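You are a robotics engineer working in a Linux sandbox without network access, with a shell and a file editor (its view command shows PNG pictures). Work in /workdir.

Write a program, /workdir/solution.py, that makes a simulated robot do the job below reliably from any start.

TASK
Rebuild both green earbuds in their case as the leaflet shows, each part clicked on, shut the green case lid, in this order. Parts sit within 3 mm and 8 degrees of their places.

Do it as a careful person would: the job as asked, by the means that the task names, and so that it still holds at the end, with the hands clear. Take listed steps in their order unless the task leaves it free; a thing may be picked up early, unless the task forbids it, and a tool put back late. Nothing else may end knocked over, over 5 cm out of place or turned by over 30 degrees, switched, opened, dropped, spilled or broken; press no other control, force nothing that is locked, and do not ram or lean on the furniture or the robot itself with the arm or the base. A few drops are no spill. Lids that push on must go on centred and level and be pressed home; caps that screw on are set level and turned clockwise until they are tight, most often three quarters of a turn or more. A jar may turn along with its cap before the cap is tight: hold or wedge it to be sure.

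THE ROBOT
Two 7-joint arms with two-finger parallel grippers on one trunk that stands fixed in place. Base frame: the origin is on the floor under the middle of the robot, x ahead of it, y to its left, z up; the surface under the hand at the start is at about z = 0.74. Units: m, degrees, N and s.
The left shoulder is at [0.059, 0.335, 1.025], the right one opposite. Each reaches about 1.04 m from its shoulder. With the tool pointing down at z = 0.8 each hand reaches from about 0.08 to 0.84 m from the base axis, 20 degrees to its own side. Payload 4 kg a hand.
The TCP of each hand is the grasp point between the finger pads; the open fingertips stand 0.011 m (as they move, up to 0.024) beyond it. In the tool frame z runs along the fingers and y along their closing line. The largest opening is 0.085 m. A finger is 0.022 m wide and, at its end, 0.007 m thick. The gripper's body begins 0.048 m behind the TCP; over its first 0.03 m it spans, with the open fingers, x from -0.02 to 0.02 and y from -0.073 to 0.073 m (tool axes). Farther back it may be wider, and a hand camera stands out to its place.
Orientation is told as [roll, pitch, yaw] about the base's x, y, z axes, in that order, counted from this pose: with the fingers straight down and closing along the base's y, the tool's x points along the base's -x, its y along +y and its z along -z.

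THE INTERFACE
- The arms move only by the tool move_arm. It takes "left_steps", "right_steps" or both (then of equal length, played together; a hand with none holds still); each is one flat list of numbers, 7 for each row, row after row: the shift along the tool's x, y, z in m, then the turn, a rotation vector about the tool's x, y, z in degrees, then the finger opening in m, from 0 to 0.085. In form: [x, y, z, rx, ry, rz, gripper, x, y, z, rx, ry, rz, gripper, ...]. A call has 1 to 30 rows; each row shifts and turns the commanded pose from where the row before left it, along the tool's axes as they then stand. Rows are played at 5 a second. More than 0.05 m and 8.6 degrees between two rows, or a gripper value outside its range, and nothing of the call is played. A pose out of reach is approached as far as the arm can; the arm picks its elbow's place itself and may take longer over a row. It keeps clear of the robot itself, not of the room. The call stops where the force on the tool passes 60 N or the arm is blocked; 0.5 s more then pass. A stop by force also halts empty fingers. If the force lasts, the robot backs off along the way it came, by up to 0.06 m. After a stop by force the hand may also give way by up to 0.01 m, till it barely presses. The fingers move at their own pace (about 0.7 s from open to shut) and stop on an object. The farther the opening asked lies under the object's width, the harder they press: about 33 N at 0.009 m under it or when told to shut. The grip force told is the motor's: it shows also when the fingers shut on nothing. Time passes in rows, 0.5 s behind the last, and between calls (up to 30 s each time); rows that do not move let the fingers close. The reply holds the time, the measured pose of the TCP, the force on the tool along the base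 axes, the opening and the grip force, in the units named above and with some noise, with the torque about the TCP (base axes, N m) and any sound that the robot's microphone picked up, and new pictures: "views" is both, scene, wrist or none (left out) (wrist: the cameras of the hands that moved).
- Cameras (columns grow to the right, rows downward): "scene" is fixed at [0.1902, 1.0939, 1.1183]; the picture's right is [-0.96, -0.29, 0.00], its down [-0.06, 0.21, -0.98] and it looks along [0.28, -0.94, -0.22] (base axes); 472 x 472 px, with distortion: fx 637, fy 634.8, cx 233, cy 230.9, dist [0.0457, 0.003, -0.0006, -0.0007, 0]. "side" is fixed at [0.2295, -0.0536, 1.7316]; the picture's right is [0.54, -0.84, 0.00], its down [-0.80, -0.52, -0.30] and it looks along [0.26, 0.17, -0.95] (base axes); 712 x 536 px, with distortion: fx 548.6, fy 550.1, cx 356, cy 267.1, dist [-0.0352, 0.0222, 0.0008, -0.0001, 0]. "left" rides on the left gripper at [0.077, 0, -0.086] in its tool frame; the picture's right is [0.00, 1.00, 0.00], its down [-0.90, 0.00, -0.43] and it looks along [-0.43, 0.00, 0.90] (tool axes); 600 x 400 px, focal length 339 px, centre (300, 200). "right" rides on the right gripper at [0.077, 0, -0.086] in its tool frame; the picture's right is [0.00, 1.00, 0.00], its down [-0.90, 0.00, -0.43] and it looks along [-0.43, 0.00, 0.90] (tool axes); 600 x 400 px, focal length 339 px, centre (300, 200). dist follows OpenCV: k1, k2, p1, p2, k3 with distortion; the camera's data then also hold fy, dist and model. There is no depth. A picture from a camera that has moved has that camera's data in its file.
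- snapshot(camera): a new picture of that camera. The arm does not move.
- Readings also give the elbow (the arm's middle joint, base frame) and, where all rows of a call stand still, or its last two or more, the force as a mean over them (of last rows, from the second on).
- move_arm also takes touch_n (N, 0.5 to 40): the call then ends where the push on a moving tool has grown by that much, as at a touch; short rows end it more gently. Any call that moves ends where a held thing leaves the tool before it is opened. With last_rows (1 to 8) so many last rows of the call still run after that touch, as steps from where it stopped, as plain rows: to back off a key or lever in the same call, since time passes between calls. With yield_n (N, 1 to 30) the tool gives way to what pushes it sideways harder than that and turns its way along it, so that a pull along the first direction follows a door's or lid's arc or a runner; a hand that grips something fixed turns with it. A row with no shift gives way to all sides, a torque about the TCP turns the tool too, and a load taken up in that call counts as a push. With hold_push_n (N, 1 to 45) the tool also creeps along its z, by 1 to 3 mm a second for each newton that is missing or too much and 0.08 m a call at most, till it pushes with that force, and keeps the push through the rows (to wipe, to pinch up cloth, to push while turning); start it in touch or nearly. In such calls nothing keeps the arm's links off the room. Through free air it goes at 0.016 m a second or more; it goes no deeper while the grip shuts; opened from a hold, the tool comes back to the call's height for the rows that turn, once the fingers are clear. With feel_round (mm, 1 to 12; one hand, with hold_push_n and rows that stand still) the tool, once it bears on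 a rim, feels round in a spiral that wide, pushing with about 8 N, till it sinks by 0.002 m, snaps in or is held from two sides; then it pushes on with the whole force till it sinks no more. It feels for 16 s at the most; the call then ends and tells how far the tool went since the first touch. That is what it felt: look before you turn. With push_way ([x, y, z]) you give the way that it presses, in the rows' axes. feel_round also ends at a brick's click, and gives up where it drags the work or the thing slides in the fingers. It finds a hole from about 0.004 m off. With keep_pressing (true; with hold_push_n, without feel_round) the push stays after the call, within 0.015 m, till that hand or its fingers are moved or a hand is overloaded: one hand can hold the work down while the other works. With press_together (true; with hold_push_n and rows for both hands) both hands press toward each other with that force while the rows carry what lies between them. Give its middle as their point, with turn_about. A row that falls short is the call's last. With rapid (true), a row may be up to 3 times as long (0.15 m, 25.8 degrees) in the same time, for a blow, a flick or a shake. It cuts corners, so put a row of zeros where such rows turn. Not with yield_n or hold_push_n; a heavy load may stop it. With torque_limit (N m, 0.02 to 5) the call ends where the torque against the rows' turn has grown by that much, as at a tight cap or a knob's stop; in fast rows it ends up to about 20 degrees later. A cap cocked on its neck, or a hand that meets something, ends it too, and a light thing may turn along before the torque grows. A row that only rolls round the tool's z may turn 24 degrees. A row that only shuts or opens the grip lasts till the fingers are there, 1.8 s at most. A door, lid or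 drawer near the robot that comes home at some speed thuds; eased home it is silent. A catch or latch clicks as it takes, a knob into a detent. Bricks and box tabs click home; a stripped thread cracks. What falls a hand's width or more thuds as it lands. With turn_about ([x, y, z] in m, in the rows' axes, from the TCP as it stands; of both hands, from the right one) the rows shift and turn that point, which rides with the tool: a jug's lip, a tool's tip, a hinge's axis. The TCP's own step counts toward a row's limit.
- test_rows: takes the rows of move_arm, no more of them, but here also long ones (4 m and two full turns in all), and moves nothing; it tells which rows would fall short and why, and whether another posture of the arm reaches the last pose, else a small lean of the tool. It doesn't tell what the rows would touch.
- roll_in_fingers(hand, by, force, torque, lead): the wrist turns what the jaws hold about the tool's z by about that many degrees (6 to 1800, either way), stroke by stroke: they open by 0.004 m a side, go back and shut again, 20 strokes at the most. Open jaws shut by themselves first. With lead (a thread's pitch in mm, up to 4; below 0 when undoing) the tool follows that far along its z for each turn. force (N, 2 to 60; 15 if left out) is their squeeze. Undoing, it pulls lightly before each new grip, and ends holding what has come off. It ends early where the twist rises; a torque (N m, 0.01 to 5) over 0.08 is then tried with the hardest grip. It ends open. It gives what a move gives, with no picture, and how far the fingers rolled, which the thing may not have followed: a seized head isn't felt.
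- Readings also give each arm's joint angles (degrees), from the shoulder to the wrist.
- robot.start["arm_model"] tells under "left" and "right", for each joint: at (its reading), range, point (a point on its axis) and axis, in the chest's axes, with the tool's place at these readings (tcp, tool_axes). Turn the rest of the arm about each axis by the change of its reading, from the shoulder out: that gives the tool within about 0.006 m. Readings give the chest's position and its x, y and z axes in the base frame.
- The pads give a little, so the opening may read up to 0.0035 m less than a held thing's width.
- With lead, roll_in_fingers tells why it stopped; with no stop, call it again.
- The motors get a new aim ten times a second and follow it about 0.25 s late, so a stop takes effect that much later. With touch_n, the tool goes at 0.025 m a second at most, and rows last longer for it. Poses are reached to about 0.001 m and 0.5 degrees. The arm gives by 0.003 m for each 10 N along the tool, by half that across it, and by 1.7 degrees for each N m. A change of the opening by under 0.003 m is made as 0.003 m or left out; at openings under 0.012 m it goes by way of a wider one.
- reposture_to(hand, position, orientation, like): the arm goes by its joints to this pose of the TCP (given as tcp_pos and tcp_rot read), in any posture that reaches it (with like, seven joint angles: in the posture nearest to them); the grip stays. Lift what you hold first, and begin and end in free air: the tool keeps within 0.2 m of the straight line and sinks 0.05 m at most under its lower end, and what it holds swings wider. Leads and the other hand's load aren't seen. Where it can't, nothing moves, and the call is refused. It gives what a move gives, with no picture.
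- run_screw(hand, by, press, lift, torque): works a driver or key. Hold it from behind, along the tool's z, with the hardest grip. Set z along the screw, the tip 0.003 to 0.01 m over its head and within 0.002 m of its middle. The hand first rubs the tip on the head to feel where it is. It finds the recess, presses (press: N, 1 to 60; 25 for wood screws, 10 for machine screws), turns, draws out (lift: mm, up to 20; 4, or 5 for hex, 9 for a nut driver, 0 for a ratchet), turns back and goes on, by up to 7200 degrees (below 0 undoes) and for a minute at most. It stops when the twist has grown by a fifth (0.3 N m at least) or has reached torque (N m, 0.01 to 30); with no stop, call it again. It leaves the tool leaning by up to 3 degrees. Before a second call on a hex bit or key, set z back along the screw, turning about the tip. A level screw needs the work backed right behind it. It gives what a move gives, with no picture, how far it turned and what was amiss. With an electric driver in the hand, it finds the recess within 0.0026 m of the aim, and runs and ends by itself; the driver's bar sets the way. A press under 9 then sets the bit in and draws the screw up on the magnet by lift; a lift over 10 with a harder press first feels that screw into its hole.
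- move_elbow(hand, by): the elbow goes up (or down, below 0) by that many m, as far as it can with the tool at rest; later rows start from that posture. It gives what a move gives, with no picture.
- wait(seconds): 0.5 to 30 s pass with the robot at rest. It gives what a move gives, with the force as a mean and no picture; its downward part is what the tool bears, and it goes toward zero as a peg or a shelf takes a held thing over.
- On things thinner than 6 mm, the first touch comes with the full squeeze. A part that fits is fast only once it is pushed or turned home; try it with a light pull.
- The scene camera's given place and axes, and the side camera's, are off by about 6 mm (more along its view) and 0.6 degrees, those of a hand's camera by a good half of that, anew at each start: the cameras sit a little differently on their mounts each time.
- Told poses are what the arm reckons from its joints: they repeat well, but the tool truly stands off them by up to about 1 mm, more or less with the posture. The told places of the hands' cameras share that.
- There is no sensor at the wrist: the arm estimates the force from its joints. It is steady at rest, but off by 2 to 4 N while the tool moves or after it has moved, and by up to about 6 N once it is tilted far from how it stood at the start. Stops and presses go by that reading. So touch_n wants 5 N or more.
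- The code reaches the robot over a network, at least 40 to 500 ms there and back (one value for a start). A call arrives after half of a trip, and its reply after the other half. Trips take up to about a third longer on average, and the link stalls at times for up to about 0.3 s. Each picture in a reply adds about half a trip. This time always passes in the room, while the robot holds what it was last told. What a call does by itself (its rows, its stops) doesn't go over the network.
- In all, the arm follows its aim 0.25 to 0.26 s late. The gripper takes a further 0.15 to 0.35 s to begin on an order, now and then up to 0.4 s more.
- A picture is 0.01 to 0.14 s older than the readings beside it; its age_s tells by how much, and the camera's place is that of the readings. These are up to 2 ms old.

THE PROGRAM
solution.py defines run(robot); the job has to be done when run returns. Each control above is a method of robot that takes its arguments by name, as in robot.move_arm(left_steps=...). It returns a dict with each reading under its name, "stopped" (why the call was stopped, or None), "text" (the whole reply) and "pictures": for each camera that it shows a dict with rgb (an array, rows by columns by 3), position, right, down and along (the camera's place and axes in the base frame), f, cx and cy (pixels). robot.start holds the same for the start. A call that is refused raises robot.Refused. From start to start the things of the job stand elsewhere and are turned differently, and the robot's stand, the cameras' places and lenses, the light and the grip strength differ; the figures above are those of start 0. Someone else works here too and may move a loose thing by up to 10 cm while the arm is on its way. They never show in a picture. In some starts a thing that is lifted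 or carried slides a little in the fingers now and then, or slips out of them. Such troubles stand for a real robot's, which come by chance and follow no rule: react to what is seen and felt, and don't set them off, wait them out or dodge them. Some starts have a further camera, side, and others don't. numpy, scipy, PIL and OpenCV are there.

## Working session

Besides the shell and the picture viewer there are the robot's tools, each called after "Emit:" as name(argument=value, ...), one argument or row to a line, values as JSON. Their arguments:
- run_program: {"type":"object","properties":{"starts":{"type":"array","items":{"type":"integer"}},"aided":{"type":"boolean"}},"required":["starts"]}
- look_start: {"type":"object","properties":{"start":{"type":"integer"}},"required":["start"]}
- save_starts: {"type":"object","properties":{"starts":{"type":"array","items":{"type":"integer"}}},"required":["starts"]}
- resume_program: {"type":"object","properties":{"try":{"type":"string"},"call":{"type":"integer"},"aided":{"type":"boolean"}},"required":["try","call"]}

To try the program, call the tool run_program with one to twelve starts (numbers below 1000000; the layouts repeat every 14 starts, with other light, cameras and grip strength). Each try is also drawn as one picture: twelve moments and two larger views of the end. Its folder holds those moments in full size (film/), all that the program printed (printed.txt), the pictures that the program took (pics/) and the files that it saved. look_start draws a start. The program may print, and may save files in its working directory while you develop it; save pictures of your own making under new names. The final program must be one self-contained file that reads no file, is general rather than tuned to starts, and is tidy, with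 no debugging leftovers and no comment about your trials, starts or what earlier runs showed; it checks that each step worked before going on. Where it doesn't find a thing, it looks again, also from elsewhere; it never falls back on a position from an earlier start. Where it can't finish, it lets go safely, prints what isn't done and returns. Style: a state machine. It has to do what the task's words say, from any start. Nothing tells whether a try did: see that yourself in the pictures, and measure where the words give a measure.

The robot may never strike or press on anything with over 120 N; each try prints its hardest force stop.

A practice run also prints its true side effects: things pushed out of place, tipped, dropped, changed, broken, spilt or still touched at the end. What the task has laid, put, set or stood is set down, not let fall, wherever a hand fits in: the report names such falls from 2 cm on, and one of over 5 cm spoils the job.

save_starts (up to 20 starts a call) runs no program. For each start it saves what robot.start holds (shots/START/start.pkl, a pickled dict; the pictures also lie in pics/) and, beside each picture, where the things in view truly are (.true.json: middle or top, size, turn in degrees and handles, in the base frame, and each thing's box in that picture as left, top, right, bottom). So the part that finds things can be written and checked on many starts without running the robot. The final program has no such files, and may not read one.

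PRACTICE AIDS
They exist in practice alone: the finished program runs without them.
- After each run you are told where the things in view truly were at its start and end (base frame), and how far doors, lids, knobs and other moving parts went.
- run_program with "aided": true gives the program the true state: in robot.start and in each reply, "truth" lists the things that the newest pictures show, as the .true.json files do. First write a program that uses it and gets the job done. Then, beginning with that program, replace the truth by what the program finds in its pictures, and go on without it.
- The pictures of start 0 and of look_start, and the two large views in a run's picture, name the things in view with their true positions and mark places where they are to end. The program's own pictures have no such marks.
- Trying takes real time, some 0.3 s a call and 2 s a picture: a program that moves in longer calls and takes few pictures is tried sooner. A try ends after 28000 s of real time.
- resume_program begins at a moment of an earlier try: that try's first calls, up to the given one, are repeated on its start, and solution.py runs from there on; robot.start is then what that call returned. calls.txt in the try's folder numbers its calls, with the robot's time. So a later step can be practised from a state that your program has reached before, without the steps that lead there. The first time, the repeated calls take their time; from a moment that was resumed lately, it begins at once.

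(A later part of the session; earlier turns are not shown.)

```bash
cd /workdir && cat src/e_job.py
```

```text
# --------------------------------------------------------------------------------------- the job

PARK, ALOFT = np.array([350.0, 450.0, 975.0]), np.array([450.0, 300.0, 1060.0])
SURVEY = [(x, y, 260) for y in (110, -110, -330) for x in (-270, -140, -10)]
WIDER_SURVEY = SURVEY + [(x, y, 300) for y in (230, 40, -40, -230, -400) for x in (-200, -60, 60)]
CASE_VIEWS = ((-80, 70, 150), (-50, 0, 210), (-80, -70, 150))
MOST_STATES, MOST_SETBACKS, MOST_MOVES, MOST_SEARCHES = 150, 14, 16, 4    # for one step of the leaflet


class Job:
    """The state machine. Each state is a method that does one step, checks it and returns the next."""

    def __init__(self, robot):
        self.robot = robot
        self.hands = [Hand(robot, 'left'), Hand(robot, 'right')]
        self.hand = self.hands[0]
        self.steps = list(product(LEAFLET_ORDER, WELLS))
        self.bench = None
        self.part, self.upright = None, False
        self.planned = self.grip = self.release = None
        self.mats = {}
        self.records, self.recorder = [], None
        self.pressed = self.doubtful = self.lid_shut = False
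        self.states = self.setbacks = self.moves = self.searches = 0
        self.chance = np.random.default_rng(0)

    def run(self):
        state = self.wake
        while state:
            self.states += 1
            if self.states > MOST_STATES or self.setbacks > MOST_SETBACKS:
                state = self.finish
            try:
                state = state()
            except (Setback, self.robot.Refused) as setback:
                print(f'{state.__name__}: {setback}')
                self.setbacks += 1
                state = self.recover if state != self.finish else None
        for kind, well in self.steps:
            print(f"Not done: the {kind.name} of the {'left' if well > 0 else 'right'} earbud.")
        print('Both earbuds are built and the lid is shut.' if self.lid_shut else 'Not done: shutting the lid.')

    # ------------------------------------------------------------------------------ moving about

    def route(self, hand, start, goal, opening, grip=None):
        cloud = hand_points(opening)
        if grip:
            cloud = np.vstack([cloud, grip.held.out(self.part.kind.hull)])
        return find_route(hand, start, goal, cloud, self.bench.relief(without=grip and self.part), self.bench.case)

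    def travel(self, goal, opening=None):
        """Goes up, across and down to the goal, if there is a way that the arm can take."""
        hand = self.hand
        route = self.route(hand, hand.pose, goal, opening or hand.opening, self.grip)
        if not (route and hand.can(route + [goal])):
            return False
        if route[0][2] > hand.pose[2] + 1:
            hand.go(route[0], step=15.0)
        if opening is not None and opening != hand.asked:
            hand.jaws(opening)
        hand.go(*route[1:], goal)
        return True

    def reach(self, goal, opening=None):
        if not self.travel(goal, opening):
            raise Setback(f'the {self.hand.side} hand has no clear way')

    def park(self):
        goal = pose_at(PARK * [1, self.hand.sign, 1], 0)
        if not (self.bench and self.travel(goal)):
            self.hand.go(at_least(self.hand.pose, BENCH + 100), goal)

    def take_over(self, hand):
        if hand is not self.hand:
            self.park()
            hand.clicks, self.hand = self.hand.clicks, hand
        if hand in self.mats:
            self.bench.mat = self.mats[hand]

    def look(self, gloss=True):
        return Shot(self.hand).sort_colours(self.bench, gloss)

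    def gate(self, well, pitch=0.0):
        return pose_at(self.bench.case.out(GATE + [0, well, 0]), self.bench.case.yaw, pitch)

    # ------------------------------------------------------------------------------ getting ready

    def wake(self):
        """Brings each arm into the posture that leaves its wrist the most room."""
        for hand in self.hands:
            if not hand.has_usual_posture():
                hand.go(at_least(hand.pose, ALOFT[2]))
                hand.take_usual_posture(ALOFT * [1, hand.sign, 1])
                if not hand.has_usual_posture():
                    raise Setback(f'the {hand.side} arm did not change its posture')
        return self.find_mat

    def find_mat(self):
        patches = [red_patch(Shot(hand)) for hand in self.hands]
        guesses = [np.vstack(found).mean(0) for found in [[patch for patch in patches if patch is not None]] if found]
        guesses += [np.array(place, float) for place in product((550, 400, 700), (0, 250, -250))]
        self.hand = self.hands[1]
        for guess in guesses:
            for _ in range(3):
                self.take_over(self.hands[int(guess[1] < -150)])
                pose = lens_over(self.hand, np.array([guess[0] - 125, guess[1], BENCH + 350]))
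                if pose is None:
                    break
                self.hand.go(pose)
                patch = red_patch(Shot(self.hand))
                if patch is None:
                    break
                middle, size, angle = cv2.minAreaRect(patch)
                guess = np.array(middle)
                if np.abs(np.sort(size) - MAT_SIZE).max() < 20:
                    self.bench = Bench(on_bench(*middle, wrap(angle, 90)))
                    return self.calibrate
        raise Setback('the red mat is nowhere in sight')

    def calibrate(self):
        """Finds each camera's true mount from the fingers in its picture, then measures the mat with it."""
        for hand in sorted(self.hands, key=lambda hand: hand is not self.hand):
            self.take_over(hand)
            case, shots = self.bench.case, []
            hand.go(pose_at(case.out([-90, 80 * hand.sign, 76]), 0))
            for opening in (22, 50, WIDE_OPEN):
                hand.jaws(opening)
                shots.append(Shot(hand))
            mount, share = fit_lens(hand, shots)
            if share < 0.6:
                raise Setback(f'the {hand.side} fingers do not show clearly')
            hand.lens_place, hand.lens_axes = mount
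            shots = []
            for place in ((-125, 110, 240), (-140, 40, 330), (-140, -90, 260)):
                hand.go(lens_over(hand, case.out(np.multiply(place, [1, hand.sign, 1]))))
                shots.append(Shot(hand))
            mat, share = fit_outline(shots, MAT_RING, self.bench.mat, (9, 6, 4, 2, 2), True)
            if share < 0.5:
                raise Setback("the mat's edges do not show clearly")
            self.mats[hand], self.bench = mat, Bench(mat)
        return self.survey

    def survey(self):
        """Looks over the whole bench for parts and for what is in the way; more widely each time."""
        places = [self.bench.case.out(place) for place in (WIDER_SURVEY if self.searches else SURVEY)]
        relief, shots = self.bench.relief(), []
        for hand in sorted(self.hands, key=lambda hand: hand is not self.hand):
            self.take_over(hand)
            for place in places:
                jitter = self.chance.uniform(-25, 25, 3) * (self.searches > 1)
                pose = lens_over(hand, place + jitter, relief)
                if hand.sign * (place[1] - self.bench.case.place[1]) > 0 and pose is not None and self.travel(pose, WIDE_OPEN):
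                    shots.append(self.look())
        self.bench.map_clutter(shots)
        self.bench.loose = find_parts(shots, self.bench)
        return self.choose if self.records else self.record_case

    def record_case(self):
        """Keeps pictures of the case as it is now, to tell later what has fallen into it."""
        relief = self.bench.relief()
        poses = {hand: [lens_over(hand, place, relief) for place in self.bench.case.out(CASE_VIEWS)] for hand in self.hands}
        self.recorder = min(self.hands, key=lambda hand: (sum(pose is None for pose in poses[hand]), hand is not self.hand))
        self.take_over(self.recorder)
        self.records = [(pose, self.look()) for pose in poses[self.hand] if pose is not None and self.travel(pose, 10)]
        return self.choose

    # --------------------------------------------------------------------------- fetching a part

    def choose(self):
        """Picks a part for the next step of the leaflet, and the hand that is to fetch it."""
        if not self.steps:
            return self.shut_lid
        kind, loose = self.steps[0][0], self.bench.loose
        wanted = [step[0] for step in self.steps]
        parts = [part for part in loose if part.kind is kind][:wanted.count(kind)]
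        parts = parts or [part for part in loose if part.kind.mark == kind.mark and not part.studied
                          and sum(other.kind is part.kind for other in loose) > wanted.count(part.kind)][-1:]
        if not parts:
            print(f'No {kind.name} is in sight.')
            self.searches += 1
            return self.survey if self.searches < MOST_SEARCHES else self.finish

        def effort(choice):
            part, hand = choice
            distance = np.linalg.norm((middle_of(part) - hand.shoulder)[:2])
            direct = distance < ARM_REACH[1] - 25 and serves_case(hand, kind, self.bench.case)
            blind = not can_see(hand, part, self.bench.relief(without=part))
            return distance / 300 + 0.6 * (hand is not self.hand) + 2 * (not direct) + 9 * blind

        self.part, hand = min(product(parts, self.hands), key=effort)
        self.take_over(hand)
        return self.study

    def note(self, part):
        """Puts newer knowledge of the chosen part in the place of the old; None if it is gone."""
        self.bench.loose = [part] * bool(part) + [other for other in self.bench.loose if other is not self.part]
        self.part = part

    def study(self):
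        """Looks at the chosen part closely from three sides."""
        if self.hand.clicks < 0:
            return self.reseat
        shots, sights = [], []
        for pose, sight in look_poses(self.hand, self.part, self.bench.relief(without=self.part)):
            if len(shots) < 3 and all(sight @ other < 0.9 for other in sights) and self.travel(pose, WIDE_OPEN):
                shots.append(self.look())
                sights.append(sight)
        if len(shots) < 2:
            name = self.part.kind.name
            self.note(None)
            self.take_over(self.hands[self.hand is self.hands[0]])
            raise Setback(f'there is no good view of the {name}')
        part, self.upright = examine(self.part, shots, self.bench)
        if part.score < 5 or part.match < (0.5 if self.upright or part.kind is not BOARD else 0.15):
            self.note(None)
            raise Setback(f'the {part.kind.name} is no longer where it was seen')
        self.note(part._replace(studied=True))
        return self.plan if part.kind is self.steps[0][0] else self.choose

    def plan(self):
        """Finds a grip that goes straight into the case, or else one that brings the part into the open."""
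        part, (kind, well) = self.part, self.steps[0]
        relief = self.bench.relief(without=part)
        hands = [self.hand] + [hand for hand in self.hands if hand is not self.hand and can_see(hand, part, relief)
                               and not self.bench.is_in_case(part)]
        for hand in hands:
            if self.upright and serves_case(hand, kind, self.bench.case):
                for grip in recipe_grips(hand, part, relief)[:8]:
                    if self.is_workable(grip, self.gate(well, kind.recipe.pitch)):
                        return self.begin(grip, None)
        self.moves += 1
        if self.moves > MOST_MOVES:
            return self.finish
        if self.moves % 4 == 0 and self.bench.is_in_case(part):
            return self.sweep
        options = [option for hand in hands for option in moving_grips(hand, part, relief)]
        options.sort(key=lambda option: 0.5 * (option[1].hand is not self.hand) - option[0]
                     + self.chance.normal(0, min(0.06 * self.moves, 0.4)))
        for _, grip, pitch in options[:60]:
            for release in release_poses(grip.hand, kind, grip.held, pitch, self.bench, relief)[:5]:
                if self.is_workable(grip, release):
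                    return self.begin(grip, release)
        return self.sweep

    def sweep(self):
        """Draws a part that no grip fits a little way toward the open."""
        hand, part = self.hand, self.part
        for start, end in sweeps(hand, part, self.bench.relief(without=part), self.bench.case)[:10]:
            if self.travel(at_least(start, BENCH + CARRY), 10):
                self.come_down_on(start)
                hand.drag(end)
                hand.go(at_least(hand.pose, BENCH + CARRY), step=6.0)
                return self.inspect
        raise Setback(f'the fingers cannot get at the {part.kind.name}')

    def is_workable(self, grip, goal):
        hand = grip.hand
        there = self.route(hand, hand.pose, grip.pose, grip.opening)
        onward = there and self.route(hand, grip.pose, goal, grip.opening, grip)
        return bool(onward) and hand.can([*there, grip.pose, *onward, goal])

    def begin(self, grip, release):
        if grip.hand is not self.hand:
            self.take_over(grip.hand)
            self.moves += release is None
            return self.study
        self.planned, self.release = grip, release
        return self.grasp

    def grasp(self):
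        """Has a last look from just above, goes down round the part, grips and lifts it."""
        hand, grip, part = self.hand, self.planned, self.part
        self.reach(shifted(grip.pose, 16 * UP), grip.opening)
        pose = grip.pose
        if self.upright:
            seen = fit_shifted(part, [self.look().evidence(middle_of(part))])
            shift = seen.frame.place - part.frame.place
            if seen.match < -0.1 or np.linalg.norm(shift) > 2.5:
                raise Setback(f'the {part.kind.name} has moved')
            pose = shifted(pose, shift / 2 * (seen.match > 0.5))
        hand.settle(shifted(pose, 3.5 * UP), along=0.8)
        if grip.floor is None:
            hand.sink(hand.pose[2] - pose[2] + 1, 5, touch_n=6)
        else:
            hand.touch(grip.lift + 3.5)
            level = hand.pose[2] + drawn_back(grip.opening)
            if abs(level - pose[2] + grip.lift + 0.5) > 1.8:
                raise Setback('the fingers did not come down on the floor')
            if grip.lift:
                hand.settle(pose_at([*pose[:2], level + grip.lift], *pose[3:]), across=0.5, along=0.3)
        hand.jaws(grip.squeeze)
        if not hand.holds():
            raise Setback(f'the fingers missed the {part.kind.name}')
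        miss = (pose - hand.pose)[:3] @ hand.axes * [1, 0, 1]
        self.grip = grip._replace(held=Frame(grip.held.place + miss, grip.held.axes))
        hand.go(shifted(hand.pose, 12 * UP), step=4.0)
        if not hand.holds():
            raise Setback(f'the {part.kind.name} slipped from the fingers')
        return self.bring if self.release is None else self.set_down

    def set_down(self):
        """Stands the held part on an open spot."""
        hand, grip = self.hand, self.grip
        self.reach(shifted(self.release, 9 * UP))
        hand.touch(9)
        hand.ease()
        frame = tool_at(hand.pose).carrying(grip.held)
        hand.jaws(grip.opening + 2)
        self.grip = None
        self.note(self.part._replace(frame=frame))
        hand.go(shifted(hand.pose, 22 * UP), step=6.0)
        return self.inspect if self.doubtful else self.study

    # ------------------------------------------------------------------------------ putting it in

    def bring(self):
        """Carries the part to the front of the case and checks how it sits in the fingers."""
        hand, (kind, well) = self.hand, self.steps[0]
        pose = showing_pose(hand, kind, self.grip.held, self.bench, self.bench.relief(without=self.part))
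        if pose is not None and self.travel(pose):
            slide = slide_in_fingers(self.look(), kind, self.grip.held).mean()
            if not hand.holds() or abs(slide) > 1.8 and self.setbacks < 4:
                raise Setback(f'the {kind.name} has slid in the fingers')
        self.reach(self.gate(well, kind.recipe.pitch))
        return self.insert

    def measure_case(self, well, pitch=0.0):
        hand, bench = self.hand, self.bench
        place = bench.case.out([-80, well, 0]) - attitude(bench.case.yaw, pitch) @ hand.lens_place
        hand.go(pose_at([*place[:2], BENCH + CARRY + 2], bench.case.yaw, pitch), step=20.0)
        case, share = fit_outline([Shot(hand)], CASE_RING, bench.case, (4, 3, 2, 2), CASE_RING[:, 0] < 20)
        if share < 0.45:
            raise Setback("the case's rim does not show clearly")
        bench.case = case

    def lower_in(self):
        """Lowers the held part until it rests lightly in its seat; gives the height at which it does."""
        hand, (kind, well) = self.hand, self.steps[0]
        hand.go(at_least(hand.pose, BENCH + CARRY), step=6.0)
        self.measure_case(well, kind.recipe.pitch)
        seated = seating_pose(kind, well, self.bench.case, self.grip.held.place)
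        hand.go(at_least(seated, hand.pose[2]), shifted(seated, 6 * UP), step=10.0)
        hand.settle(shifted(seated, 6 * UP), across=0.25, along=0.8)
        hand.touch(6)
        if not hand.dab(seated[2] + kind.recipe.proud):
            raise Setback(f'the {kind.name} does not find its seat')
        return hand.pose[2]

    def insert(self):
        """Pushes the part into its seat as far as the fingers can follow.

        A matched part is first tried on both earbuds: on its own one, it rests higher, on the catch.
        """
        hand, kind = self.hand, self.part.kind
        height = self.lower_in()
        if kind in MATCHED and self.steps[1][0] is kind and hand.clicks < 1:
            self.steps[:2] = self.steps[1::-1]
            if self.lower_in() < height and hand.clicks < 1:
                self.steps[:2] = self.steps[1::-1]
                self.lower_in()
        hand.press(kind.recipe.push)
        return self.let_go

    def let_go(self):
        hand = self.hand
        hand.ease()
        hand.jaws(self.part.kind.recipe.release)
        self.grip = None
        self.note(self.part._replace(frame=seat_of(*self.steps[0], self.bench.case)))
        hand.go(at_least(hand.pose, BENCH + CARRY), step=6.0)
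        return self.confirm if hand.clicks > 0 else self.press_home

    def come_down_on(self, pose):
        """Brings the shut fingers to bear lightly on something in the case."""
        hand = self.hand
        hand.jaws(0)
        hand.go(at_least(hand.pose, BENCH + CARRY + 2), at_least(pose, BENCH + CARRY + 2), shifted(pose, 5 * UP), step=10.0)
        hand.settle(shifted(pose, 5 * UP), across=0.6, along=0.8)
        hand.touch(5)

    def press_on(self, part, force):
        """Presses on a part in the case, unless it stands too high; gives its height over home."""
        hand, kind = self.hand, part.kind
        pose = pose_at(part.frame.out([-9 * (kind is BODY), 0, kind.size[2]]), part.frame.yaw)
        self.come_down_on(pose)
        if hand.pose[2] < pose[2] + 2:
            hand.press(force)
        height = hand.pose[2] - pose[2]
        hand.go(at_least(hand.pose, BENCH + CARRY), step=6.0)
        return height

    def press_home(self):
        kind = self.part.kind
        height = self.press_on(self.part, 4 if kind is BODY else 24)
        if self.hand.clicks > 0 or kind is BODY and -2.2 < height < 0.2:
            return self.confirm
        self.pressed = True
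        raise Setback(f'the {kind.name} did not go home')

    def confirm(self):
        _, well = self.steps.pop(0)
        self.bench.built.append(self.part)
        self.note(None)
        self.hand.clicks = self.states = self.setbacks = self.moves = self.searches = 0
        self.records, self.pressed = [], False
        self.hand.go(self.gate(well), step=20.0)
        return self.record_case if self.steps else self.shut_lid

    def shut_lid(self):
        """Pushes the lid over from behind until its catch clicks."""
        case = self.bench.case
        behind = lid_pushing_pose(case, LID_OPEN, 14)
        self.take_over(min(self.hands, key=lambda hand: np.linalg.norm(hand.shoulder - behind[:3])))
        hand = self.hand
        self.reach(self.gate(0))
        hand.jaws(0)
        hand.go(at_least(hand.pose, BENCH + 92), at_least(behind, BENCH + 92), behind)
        hand.clicks = 0
        for angle in (LID_OPEN, 90, 75, 60, 45, 30, 20, 10, 5):
            hand.play(hand.rows([lid_pushing_pose(case, angle)], 4.0), touch_n=12)
        hand.touch(8)
        hand.press(10)
        height = hand.pose[2] - RIM_TOP - LID_DEPTH
        hand.go(at_least(hand.pose, BENCH + 92), step=10.0)
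        if hand.clicks < 1 or abs(height) > 1.5:
            raise Setback('the lid did not click shut')
        self.lid_shut = True
        return self.finish

    # ----------------------------------------------------------------------------- after setbacks

    def recover(self):
        hand = self.hand
        hand.ease()
        self.doubtful = True
        if self.grip and hand.holds():
            return self.let_go if hand.clicks > 0 else self.put_aside
        self.grip = None
        if hand.asked < 20:
            hand.jaws(hand.opening + 4)
        hand.go(at_least(hand.pose, BENCH + CARRY), step=8.0)
        if not self.bench:
            return self.wake
        return self.calibrate if len(self.mats) < 2 else self.inspect if self.steps else self.shut_lid

    def inspect(self):
        """Looks whether the part that is due lies in or by the case; otherwise has the bench searched."""
        self.doubtful = False
        if len(self.records) < 2:
            return self.survey
        self.take_over(self.recorder)
        kind, case = self.steps[0][0], self.bench.case
        shots = [self.look(kind.mark == GREEN).compare(record) for pose, record in self.records if self.travel(pose, 10)]
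        part = shots and find_fallen(kind, shots, case, self.bench.relief(without=self.part), self.chance)
        if not part or part.score < (25 if kind.mark == GREEN else 5):
            return self.survey
        self.note(right_side_up(part, shots) if kind is BODY else part)
        self.upright = False
        for step in [step for step in self.steps if step[0] is kind]:
            seat = seat_of(*step, case)
            slidable = kind is BODY and self.setbacks % 3 and lies_at(self.part, seat, (24, 8, 6), 25)
            if slidable or lies_at(self.part, seat, (2.2, 2.2, 3), 8):
                self.steps.sort(key=lambda other: other != step)
                self.reach(self.gate(step[1]))
                if slidable:
                    return self.slide_in
                self.note(part._replace(frame=seat))
                return self.take_out if self.pressed or kind in MATCHED else self.press_home
        return self.plan if self.bench.is_in_case(part) else self.study

    def slide_in(self):
        """Draws a body that lies beside its well into it, with the shut fingers on its head."""
        hand, seat = self.hand, seat_of(*self.steps[0], self.bench.case)
        start, end = (pose_at(frame.out([HEAD_X - STEM_X, 0, BODY.size[2]]), frame.yaw) for frame in (self.part.frame, seat))
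        self.come_down_on(start)
        hand.drag(end)
        for x, y in ((1, 1), (1, -1), (-1, -1), (-1, 1), (1, 1), (0, 0)):
            if hand.pose[2] > end[2] + 0.3 or self.pressed:
                hand.drag(end + [1.6 * x, 1.6 * y, 0, 4 * y, 0])
        hand.go(at_least(hand.pose, BENCH + CARRY), step=6.0)
        self.note(self.part._replace(frame=seat))
        return self.press_home

    def put_aside(self):
        hand, grip = self.hand, self.grip
        hand.go(at_least(hand.pose, BENCH + CARRY), step=8.0)
        spots = release_poses(hand, self.part.kind, grip.held, grip.pose[4], self.bench, self.bench.relief(without=self.part))
        if not spots:
            raise Setback('there is no open spot within reach')
        self.release = spots[0]
        return self.set_down

    def take_out(self):
        """Lifts a part that has not gone home out of the case again."""
        hand, (kind, well) = self.hand, self.steps[0]
        pose, recipe = seating_pose(kind, well, self.bench.case), kind.recipe
        self.pressed = False
        hand.jaws(recipe.release)
        hand.go(at_least(pose, BENCH + CARRY), shifted(pose, 8 * UP), step=10.0)
        hand.settle(shifted(pose, 8 * UP), along=0.8)
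        hand.sink(8, 8, touch_n=6)
        hand.ease()
        hand.jaws(recipe.squeeze)
        if not hand.holds():
            raise Setback(f'the fingers missed the {kind.name}')
        self.grip = Grip(hand, pose, recipe.opening, recipe.squeeze, None, 0, tool_at(pose).seeing(self.part.frame))
        return self.put_aside

    def reseat(self):
        """Presses on the topmost built parts, the nearest to the last work first, until what came loose has clicked again."""
        seat = seat_of(*self.steps[0], self.bench.case)
        tops = {(part.kind.seat[0], self.bench.case.into(part.frame.place)[1] > 0): part
                for part in self.bench.built if part.kind is not BODY}
        self.take_over(self.recorder)
        self.reach(self.gate(0))
        self.hand.clicks += 1
        for part in sorted(tops.values(), key=lambda part: np.linalg.norm(part.frame.place - seat.place)):
            if self.hand.clicks < 1:
                self.press_on(part, part.kind.recipe.push + 6)
        if self.hand.clicks < 1:
            print('A part was heard to come loose, and not to click again.')
        self.hand.clicks = 0
        return self.choose

    def finish(self):
        """Lets go of whatever is still held, on the ground under it, and takes the hand away."""
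        hand = self.hand
        if self.grip and hand.holds():
            hand.touch(hand.pose[2] - BENCH)
        self.grip = None
        hand.jaws(min(hand.opening + 8, WIDE_OPEN))
        self.park()


def run(robot):
    Job(robot).run()
```

```bash
cd /workdir && cat src/a_hand.py src/b_things.py
```

```text
"""Rebuilds two earbuds in their case, step by step as on the leaflet, and shuts the lid.

Lengths are in mm and angles in degrees. A pose of a hand is (x, y, z, yaw, pitch): the point
between the shut fingertips, the turn about the vertical and the lean about the closing line.
"""
from collections import namedtuple
from functools import lru_cache
from itertools import product

import cv2
import numpy as np
from scipy.ndimage import gaussian_filter1d
from scipy.optimize import least_squares, minimize
from scipy.spatial import ConvexHull
from scipy.spatial.transform import Rotation

# ---------------------------------------------------------------------------------- the hands

TIP = 24.6                  # shut fingertips beyond the TCP
PAD_HALF, PAD_THICK = 11.0, 6.6
WIDE_OPEN = 85.0
SHOULDER = np.array([59.0, 335.0, 1025.0])
WRIST_BEHIND, ARM_REACH = 335.0, (300.0, 722.0)
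USUAL_POSTURE = np.array([-10.0, 30.0, -45.0, 83.0, 21.0, 75.0, 145.0])
YAW_RANGE = (-20.0, 285.0)  # of the left hand; the right one mirrors it
UP = np.array([0.0, 0.0, 1.0])
STILL = [0.0] * 6
DABS = np.array(list(product(np.arange(-2, 2.1, 0.2), repeat=2)))


class Setback(Exception):
    """A step did not go as meant; the text tells what was seen or felt."""


def spin(axis, degrees):
    return Rotation.from_euler(axis, degrees, degrees=True).as_matrix()


def unit(vectors):
    return vectors / np.maximum(np.linalg.norm(vectors, axis=-1, keepdims=True), 1e-9)


def wrap(degrees, period=360.0):
    return (degrees + period / 2) % period - period / 2


def attitude(yaw, pitch=0.0):
    """The tool's axes. A negative pitch lowers the side that bears the camera."""
    c, s = np.cos(np.radians(yaw)), np.sin(np.radians(yaw))
    a, b = np.cos(np.radians(pitch)), np.sin(np.radians(pitch))
    return np.array([[-c * a, -s, -c * b], [-s * a, c, -s * b], [b, 0.0, -a]])


def turn_between(axes, new_axes):
    return Rotation.from_matrix(axes.T @ new_axes).as_rotvec(degrees=True)


def pose_at(point, yaw, pitch=0.0):
    return np.array([*point, yaw, pitch], float)


def shifted(pose, by):
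    return pose + [*by, 0.0, 0.0]


def at_least(pose, height):
    return shifted(pose, max(0.0, height - pose[2]) * UP)


def drawn_back(opening):
    """How far the fingertips fall back along their arc at this opening."""
    return 57.15 - np.sqrt(57.15 ** 2 - (opening / 2 - 5.8) ** 2)


def between(start, end, step, turn=8.2):
    """Evenly spaced poses after start, up to end, that one row each can reach."""
    span = end - start
    count = int(max(np.linalg.norm(span[:3]) / step, (abs(span[3]) + abs(span[4])) / turn)) + 1
    return [start + span * i / count for i in range(1, count + 1)]


class Hand:
    def __init__(self, robot, side):
        self.robot, self.side = robot, side
        self.sign = 1 if side == 'left' else -1
        self.shoulder = SHOULDER * [1, self.sign, 1]
        self.asked = WIDE_OPEN
        self.clicks = 0     # catches heard to take, less those heard to let go
        self.sunk = 0.0     # how far the aim lies under the fingertips while they bear on something
        self.read(robot.start)
        picture = robot.start['pictures'][side]
        self.told_lens_axes = self.axes.T @ picture_axes(picture)
        self.lens_axes = self.told_lens_axes
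        self.lens_place = self.axes.T @ (1000 * np.array(picture['position']) - self.pose[:3])

    def read(self, reply):
        self.reply = reply
        self.axes = spin('xyz', reply[self.side + '_tcp_rot']) @ attitude(0)
        self.tcp = 1000 * np.array(reply[self.side + '_tcp_pos'])
        yaw = np.degrees(np.arctan2(-self.axes[0, 1], self.axes[1, 1]))
        pitch = np.degrees(np.arctan2(self.axes[2, 0], -self.axes[2, 2]))
        self.pose = pose_at(self.tcp + TIP * self.axes[:, 2], self.own_yaw(yaw), pitch)
        self.push = reply[self.side + '_wrist_force'][2]
        self.opening = 1000 * reply[self.side + '_opening']
        self.squeeze = reply[self.side + '_grip_force']
        heard = str(reply.get('heard'))
        self.clicks += heard.count('snap') + heard.count('click') - heard.count('pop')

    def own_yaw(self, yaw):
        """The same heading, counted along the wrist's range."""
        middle = self.sign * np.mean(YAW_RANGE)
        return middle + wrap(yaw - middle)

    def has_usual_posture(self):
        return np.abs(self.reply[self.side + '_joint angles'] - USUAL_POSTURE).max() < 75

    def take_usual_posture(self, place):
        self.read(self.robot.reposture_to(hand=self.side, position=((place + TIP * UP) / 1000).tolist(),
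                                          orientation=[0, 0, 0], like=USUAL_POSTURE.tolist()))

    def reaches(self, pose):
        wrist = pose[:3] - WRIST_BEHIND * attitude(*pose[3:])[:, 2]
        return (YAW_RANGE[0] <= self.sign * pose[3] <= YAW_RANGE[1]
                and ARM_REACH[0] < np.linalg.norm(wrist - self.shoulder) < ARM_REACH[1])

    def can(self, poses):
        """Asks the robot whether the arm would get through these poses."""
        rows = [row for row in self.rows(poses, 400.0, 80.0) if row is not STILL]
        return len(rows) <= 30 and 'every row is in reach' in self.robot.test_rows(**self.steps(rows))['text']

    def rows(self, poses, step, turn=8.2):
        """Rows through the poses, with a rest at each so that no corner is cut."""
        rows, last, tcp, axes = [], self.pose, self.tcp, self.axes
        for goal in poses:
            for last in between(last, goal, step, turn):
                new_axes = attitude(*last[3:])
                new_tcp = last[:3] - TIP * new_axes[:, 2]
                rows.append([*(axes.T @ (new_tcp - tcp)), *turn_between(axes, new_axes)])
                tcp, axes = new_tcp, new_axes
            rows.append(STILL)
        return rows

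    def steps(self, rows):
        flat = [(*np.divide(row[:3], 1000), *row[3:], self.asked / 1000) for row in rows]
        return {self.side + '_steps': [float(value) for row in flat for value in row]}

    def play(self, rows, **options):
        """Plays the rows; tells whether they ran to their end."""
        for first in range(0, len(rows), 30):
            self.read(self.robot.move_arm(**self.steps(rows[first:first + 30]), **options))
            if 'left the tool' in str(self.reply['stopped']):
                raise Setback('the part slipped from the fingers')
            if self.reply['stopped']:
                return False
        return True

    def go(self, *poses, step=36.0):
        self.ease()
        if not self.play(self.rows(poses, step)):
            raise Setback(self.reply['stopped'])
        if np.linalg.norm((self.pose - poses[-1])[:3]) > 5:
            raise Setback(f'the {self.side} arm fell short')

    def settle(self, pose, across=0.35, along=0.35):
        """Comes at the pose again and again: each arrival scatters, and tiny steps are lost."""
        self.ease()
        if np.abs(pose - self.pose).max() > 1.5:
            self.go(pose, step=12.0)
        for attempt in range(12):
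            miss = pose - self.pose
            if np.hypot(*miss[:2]) < across and abs(miss[2]) < along and np.abs(miss[3:]).max() < 0.6:
                return
            turn = turn_between(self.axes, attitude(*pose[3:]))
            gain = max(0.35, 0.8 / (attempt + 1)) if np.abs(miss[:3]).max() < 0.8 else 0.9
            rise = self.axes.T @ (2.5 * UP)
            if not self.play([[*(rise + gain * self.axes.T @ miss[:3]), *(gain * turn)], [*-rise, 0, 0, 0], STILL]):
                raise Setback(self.reply['stopped'])

    def sink(self, depth, rows=1, **options):
        """Lowers the aim, whether or not the fingers can follow; tells whether it got there."""
        aim = self.pose[2] - self.sunk - depth
        ran = self.play([[*(self.axes.T @ (-depth / rows * UP)), 0, 0, 0]] * rows + [STILL] * 2, **options)
        self.sunk = (self.pose[2] - aim) * ran
        return ran

    def touch(self, gap):
        """Goes down onto what is expected that far below, and bears on it lightly."""
        self.ease()
        bottom = self.pose[2] - gap - 6
        for _ in range(3):
            depth = self.pose[2] - bottom
            if self.sunk < 0.6 and depth > 2:
                self.sink(depth, int(depth), touch_n=6)
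                self.sink(1.3 - self.sunk)

    def dab(self, level):
        """Dabs down at spots round this one, the likeliest first, until the fingertips get under the level."""
        spots, odds = self.pose[:2] + DABS, np.exp(-np.sum(DABS ** 2, 1))
        rise = self.axes.T @ (2.2 * UP)
        for _ in range(45):
            if self.pose[2] < level or self.clicks > 0:
                return True
            odds *= 1 - 0.85 * np.exp(-5 * np.sum((spots - self.pose[:2]) ** 2, 1))
            shift = self.axes.T @ [*(spots[np.argmax(odds)] - self.pose[:2]), 0]
            aim, steps = self.pose[2] - 2.2, (2 * rise, 0.8 * shift + rise, -rise, -rise, (self.sunk / 2.2 - 2) * rise)
            self.play([[*step, 0, 0, 0] for step in steps] + [STILL] * 2)
            self.sunk = self.pose[2] - aim
            if self.sunk < 1.3:
                self.touch(self.pose[2] - level)
        return False

    def drag(self, goal):
        """Slides toward the goal while bearing down lightly, and follows what is underneath as it sinks."""
        for pose in between(self.pose, goal, 2.5, 4.0):
            aim = pose_at([*pose[:2], self.pose[2] - 1.2], *pose[3:])
            self.play(self.rows([shifted(aim, self.sunk * UP)], 2.5) + [STILL])
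            self.sunk = self.pose[2] - aim[2]

    def press(self, force):
        """Bears down harder step by step, until something snaps or the force is reached."""
        for _ in range(int(force / 2) + 3):
            if self.clicks > 0 or self.push > force:
                break
            self.sink(1.6)

    def ease(self):
        """Takes the aim back up to where the fingers are."""
        if self.sunk > 0.5:
            self.sink(-self.sunk)
        self.sunk = 0.0

    def holds(self):
        return self.squeeze > 2.0 and self.opening > 1.5

    def jaws(self, opening):
        self.asked = opening
        self.play([STILL])
        self.play([STILL] * 2)

    def picture(self):
        self.play([STILL], views='wrist')
        return self.reply['pictures'][self.side]


def picture_axes(picture):
    axes = np.array([picture['right'], picture['down'], picture['along']]).T
    return Rotation.from_matrix(axes).as_matrix()



# ------------------------------------------------------------------------------------ the things

BENCH = 740.0
MAT_TOP, RIM_TOP = BENCH + 4.0, BENCH + 13.0
MAT_SIZE = np.array([180.0, 380.0])
CASE_ON_MAT = np.array([15.0, 0.0, 0.0])
CASE_SIZE, CASE_CORNER = np.array([58.4, 62.2]), 13.0
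HINGE = np.array([30.0, 0.0, 13.0])
LID_DEPTH, LID_OPEN = 22.0, 106.0
WELLS = (13.5, -13.5)
HEAD_X, STEM_X = -11.3, 11.0

GREEN, SHADED_GREEN, GOLD, BLUE, PALE, DARK, LIGHT, GREY = range(8)
STEEL, FOIL, COPPER = 8, 9, 10      # these look pale, light and golden only where they face up
GRAIN = 0.7


def spread(low, high, gap):
    count = max(1, int(round((high - low) / gap)))
    return low + (np.arange(count) + 0.5) * (high - low) / count


def rounded_outline(size, corner, gap):
    """Points round a rectangle with rounded corners, about its middle."""
    angles = np.radians(np.linspace(0, 90, 12))
    arcs = []
    for quarter in range(4):
        ways = np.c_[np.cos(angles + quarter * np.pi / 2), np.sin(angles + quarter * np.pi / 2)]
        arcs.append(np.sign(ways.sum(0)) * (size / 2 - corner) + corner * ways)
    ring = np.vstack(arcs + arcs[:1])[:4 * len(angles) + 1]
    lengths = np.r_[0, np.cumsum(np.linalg.norm(np.diff(ring, axis=0), axis=1))]
    ticks = spread(0, lengths[-1], gap)
    return np.c_[np.interp(ticks, lengths, ring[:, 0]), np.interp(ticks, lengths, ring[:, 1])]


def raised(outline, *heights):
    return np.vstack([np.c_[outline, np.full(len(outline), height)] for height in heights])


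def solid(core, profile, x=0.0):
    """Patches (place, normal times area, colour) of a rectangle with a profile swept round it.

    The profile goes up the outside in steps of (overhang, height, colour from there on).
    """
    core = np.array(core, float)
    face = np.array(list(product(*[spread(-s / 2, s / 2, GRAIN) for s in core])))
    patches = [(*place, z, 0, 0, side * np.prod(core) / len(face), colour)
               for side, (_, z, colour) in ((-1, profile[0]), (1, profile[-1])) for place in face]
    for (r0, z0, colour), (r1, z1, _) in zip(profile, profile[1:]):
        shares = spread(0, 1, GRAIN / np.hypot(r1 - r0, z1 - z0))
        for share in shares:
            r, z = r0 + share * (r1 - r0), z0 + share * (z1 - z0)
            ring = rounded_outline(core + 2 * r, r, GRAIN)
            steps = (np.roll(ring, -1, 0) - np.roll(ring, 1, 0)) / (2 * len(shares))
            patches += [(*place, z, dy * (z1 - z0), -dx * (z1 - z0), np.hypot(dx, dy) * (r0 - r1), colour)
                        for place, (dx, dy) in zip(ring, steps)]
    return np.array(patches) + [x, 0, 0, 0, 0, 0, 0]


def block(size, colour, x=0.0, z=0.0):
    return solid(size[:2], [(0, z, colour), (0, z + size[2], colour)], x)


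def plate(size, x, y, height):
    """Points all over a level rectangle."""
    return raised(np.array(list(product(*[spread(-s / 2, s / 2, GRAIN) for s in size]))) + [x, y], height)


def nest_points(x, y, height):
    """The top of a wall round an earbud whose head lies at x, y."""
    nest = np.vstack([rounded_outline(np.array(size) + wall, corner, 0.5) + [middle, 0] for wall in (-0.7, 0.7)
                      for size, corner, middle in (((21.0, 21.0), 10.0, 0.0), ((26.6, 11.8), 0.1, 22.1))])
    return raised(nest[(np.abs(nest[:, 0] - 10) > 3) | (np.abs(nest[:, 1]) > 5)] + [x, y], height)


def fixture_points():
    """The tops of the two nests, the six rests and the case's bed, in the mat's frame."""
    tops = [plate((68, 70), *CASE_ON_MAT[:2], 9.0)]
    for side in (-1, 1):
        tops += [nest_points(0, side * 66, 7.0)] + [plate((5.8, 15), x, side * 112, 11.0) for x in (-57.5, -18.5, 19.3)]
    return np.vstack(tops)


MAT_RING = raised(rounded_outline(MAT_SIZE, 1.0, 6.0), MAT_TOP - BENCH)
CASE_RING = raised(rounded_outline(CASE_SIZE, CASE_CORNER, 1.5), RIM_TOP - BENCH)
PRINTS = [plate((12, 60), -77, 0, 4.0)] + [plate((6, 6), x, y, 4.5) for x in (-79.5, 79.5) for y in (-180, 180)]


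def body_shape():
    def tray(core, overhang, height, wall, x):
        return solid(core, [(0, 0, GREEN), (overhang - 0.8, 0, GREEN), (overhang, 2, GREEN), (overhang, height, GREEN),
                            (overhang - wall, height, SHADED_GREEN), (0, height, SHADED_GREEN)], x)

    return np.vstack([tray((21.0, 5.6), 2.2, 4.2, 1.4, -0.9), tray((0, 0), 9.1, 5.5, 2.1, HEAD_X - STEM_X)])


def battery_shape():
    pieces = [block((14.8, 5.8, 4.1), STEEL)]
    for side in (-1, 1):
        pieces += [block((2.4, 5.8, 4.1), GOLD, side * 8.6), block((0.5, 5.8, 4.1), STEEL, side * 10.05)]
    patches = np.vstack(pieces)
    patches[patches[:, 5] < 0, 6] = STEEL
    return patches[(np.abs(patches[:, 3]) < 0.3) | (np.abs(patches[:, 0]) > 10.2)]


def board_shape():
    plate = block((20.5, 5.9, 1.6), BLUE)
    fitted = [(0.0, (4.9, 4.9, 0.6), GREY)]
    for side in (-1, 1):
        fitted += [(side * 4.95, (2.2, 3.1, 0.7), LIGHT), (side * 8.5, (1.8, 4.1, 0.6), FOIL)]
    pieces = []
    for x, size, colour in fitted:
        piece = block(size, colour, x, 1.6)
        pieces.append(piece[piece[:, 5] > 0])
        covered = (np.abs(plate[:, :2] - [x, 0]) < np.divide(size[:2], 2)).all(1) & (plate[:, 5] > 0)
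        plate = plate[~covered]
    return np.vstack([plate] + pieces)


def stem_lid_shape():
    return solid((20.2, 5.3), [(0, 0, GREEN), (1.5, 0, GREEN), (2, 1.5, GREEN), (2, 5, GREEN), (1.3, 5.8, GREEN), (0, 6, GREEN)])


def speaker_shape():
    return solid((0, 0), [(0, 0, STEEL), (6.1, 0, STEEL), (6.1, 6.3, STEEL), (5.1, 6.3, COPPER), (0, 6.3, COPPER)])


def dome_shape():
    return solid((0, 0), [(0, 0, GREEN), (8.9, 0, GREEN), (8.9, 2.2, GREEN), (8.5, 5.7, GREEN), (6.9, 8.7, GREEN),
                          (4.4, 10.7, GREEN), (2.8, 11.3, GREY), (2.8, 12.5, GREY), (0, 12.5, GREY)])


def ear_tip_shape():
    return solid((0, 0), [(0, 0, DARK), (2.6, 0, PALE), (5.3, 0, PALE), (6.2, 2.7, PALE), (5.9, 5, PALE), (4.8, 6.8, PALE),
                          (3.0, 8.1, PALE), (1.8, 8.5, DARK), (0, 8.5, DARK)])


class Kind:
    """A sort of part. Its origin lies under the spot where it is gripped, its x runs along it.

    Rolls are the tilts at which it can lie on a floor: upright first, then best on its side.
    """

    def __init__(self, name, patches, symmetry, rolls, seat, recipe):
        self.name, self.symmetry, self.rolls, self.seat, self.recipe = name, symmetry, rolls, seat, recipe
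        self.points = patches[:, :3].astype(np.float32)
        self.normals = patches[:, 3:6].astype(np.float32)
        colours = patches[:, 6].astype(int)
        self.metal = colours >= STEEL
        self.colours = np.select([colours == STEEL, colours == FOIL, colours == COPPER], [PALE, LIGHT, GOLD], colours)
        self.mark = GREEN if GREEN in colours else BLUE if BLUE in colours else LIGHT
        self.hull = self.points[ConvexHull(self.points).vertices]
        self.middle = (self.hull.min(0) + self.hull.max(0)) / 2
        self.size = np.ptp(self.hull, axis=0)
        self.round = symmetry == 0
        self.handle = self.points[:, 0] > -12.8


# How a part is held to go in: the openings before, on and after it, the height of the fingertips
# over its foot, the lean of the tool, how far short of home it may rest once it has found its seat,
# and the force with which it is pushed in while still held.
Recipe = namedtuple('Recipe', 'opening squeeze release lift pitch proud push')

BODY = Kind('earbud body', body_shape(), 360, (0,), (STEM_X, 9), Recipe(20, 6.5, 19, 1.1, 0, 2.4, 4))
BATTERY = Kind('stick battery', battery_shape(), 180, (0, 90, 180), (STEM_X, 11), Recipe(13, 4.2, 14, 0, 0, 2.7, 5))
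BOARD = Kind('stem board', board_shape(), 180, (0, 90, 180), (STEM_X, 15), Recipe(13, 4.0, 14, 0, -18, 0.9, 6))
STEM_LID = Kind('stem lid', stem_lid_shape(), 180, (0, 90), (STEM_X, 13), Recipe(18, 3.0, 21, 1.3, 0, 1.0, 14))
SPEAKER = Kind('speaker', speaker_shape(), 0, (0, 90, 180), (HEAD_X, 12), Recipe(22, 7, 20, 2.6, 0, 0.7, 9))
DOME = Kind('dome', dome_shape(), 0, (0, 131), (HEAD_X, 14), Recipe(28, 14, 23.5, 3.3, 0, 2.3, 21))
EAR_TIP = Kind('ear tip', ear_tip_shape(), 0, (0, 122, 90, 180), (HEAD_X, 23), Recipe(22, 5.5, 20, 0, 0, 2.5, 5))
LEAFLET_ORDER = (BODY, BATTERY, BOARD, STEM_LID, SPEAKER, DOME, EAR_TIP)
MATCHED = (STEM_LID, DOME)  # each of these clicks on only one of the two earbuds


class Frame(namedtuple('Frame', 'place axes')):
    def out(self, points):
        return np.asarray(points) @ self.axes.T + self.place

    def into(self, points):
        return (np.asarray(points) - self.place) @ self.axes

    def carrying(self, other):
        """Where the other frame is, given in this one."""
        return Frame(self.out(other.place), self.axes @ other.axes)

    def seeing(self, other):
        """The other frame, given in this one."""
        return Frame(self.into(other.place), self.axes.T @ other.axes)

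    @property
    def yaw(self):
        return np.degrees(np.arctan2(self.axes[1, 0], self.axes[0, 0]))

    @property
    def tilt(self):
        return np.degrees(np.arccos(np.clip(self.axes[2, 2], -1, 1)))


def tool_at(pose):
    return Frame(pose[:3], attitude(*pose[3:]))


def on_bench(x, y, yaw):
    return Frame(np.array([x, y, BENCH]), spin('z', yaw))


def open_lid_points():
    """The walls of the open lid, in the case's frame."""
    shut = raised(rounded_outline(CASE_SIZE, CASE_CORNER, 1.0), *(HINGE[2] + np.arange(LID_DEPTH + 1)))
    return (shut - HINGE) @ spin('y', LID_OPEN).T + HINGE


LID = open_lid_points()


def case_points():
    """The rim, the walls of the wells and the open lid, in the case's frame."""
    rim = [raised(rounded_outline(CASE_SIZE - 2 * inset, CASE_CORNER - inset, 0.5), RIM_TOP - BENCH) for inset in (0, 0.7, 1.4, 2)]
    return np.vstack(rim + [nest_points(HEAD_X, well, 11.5) for well in WELLS] + [LID])
```

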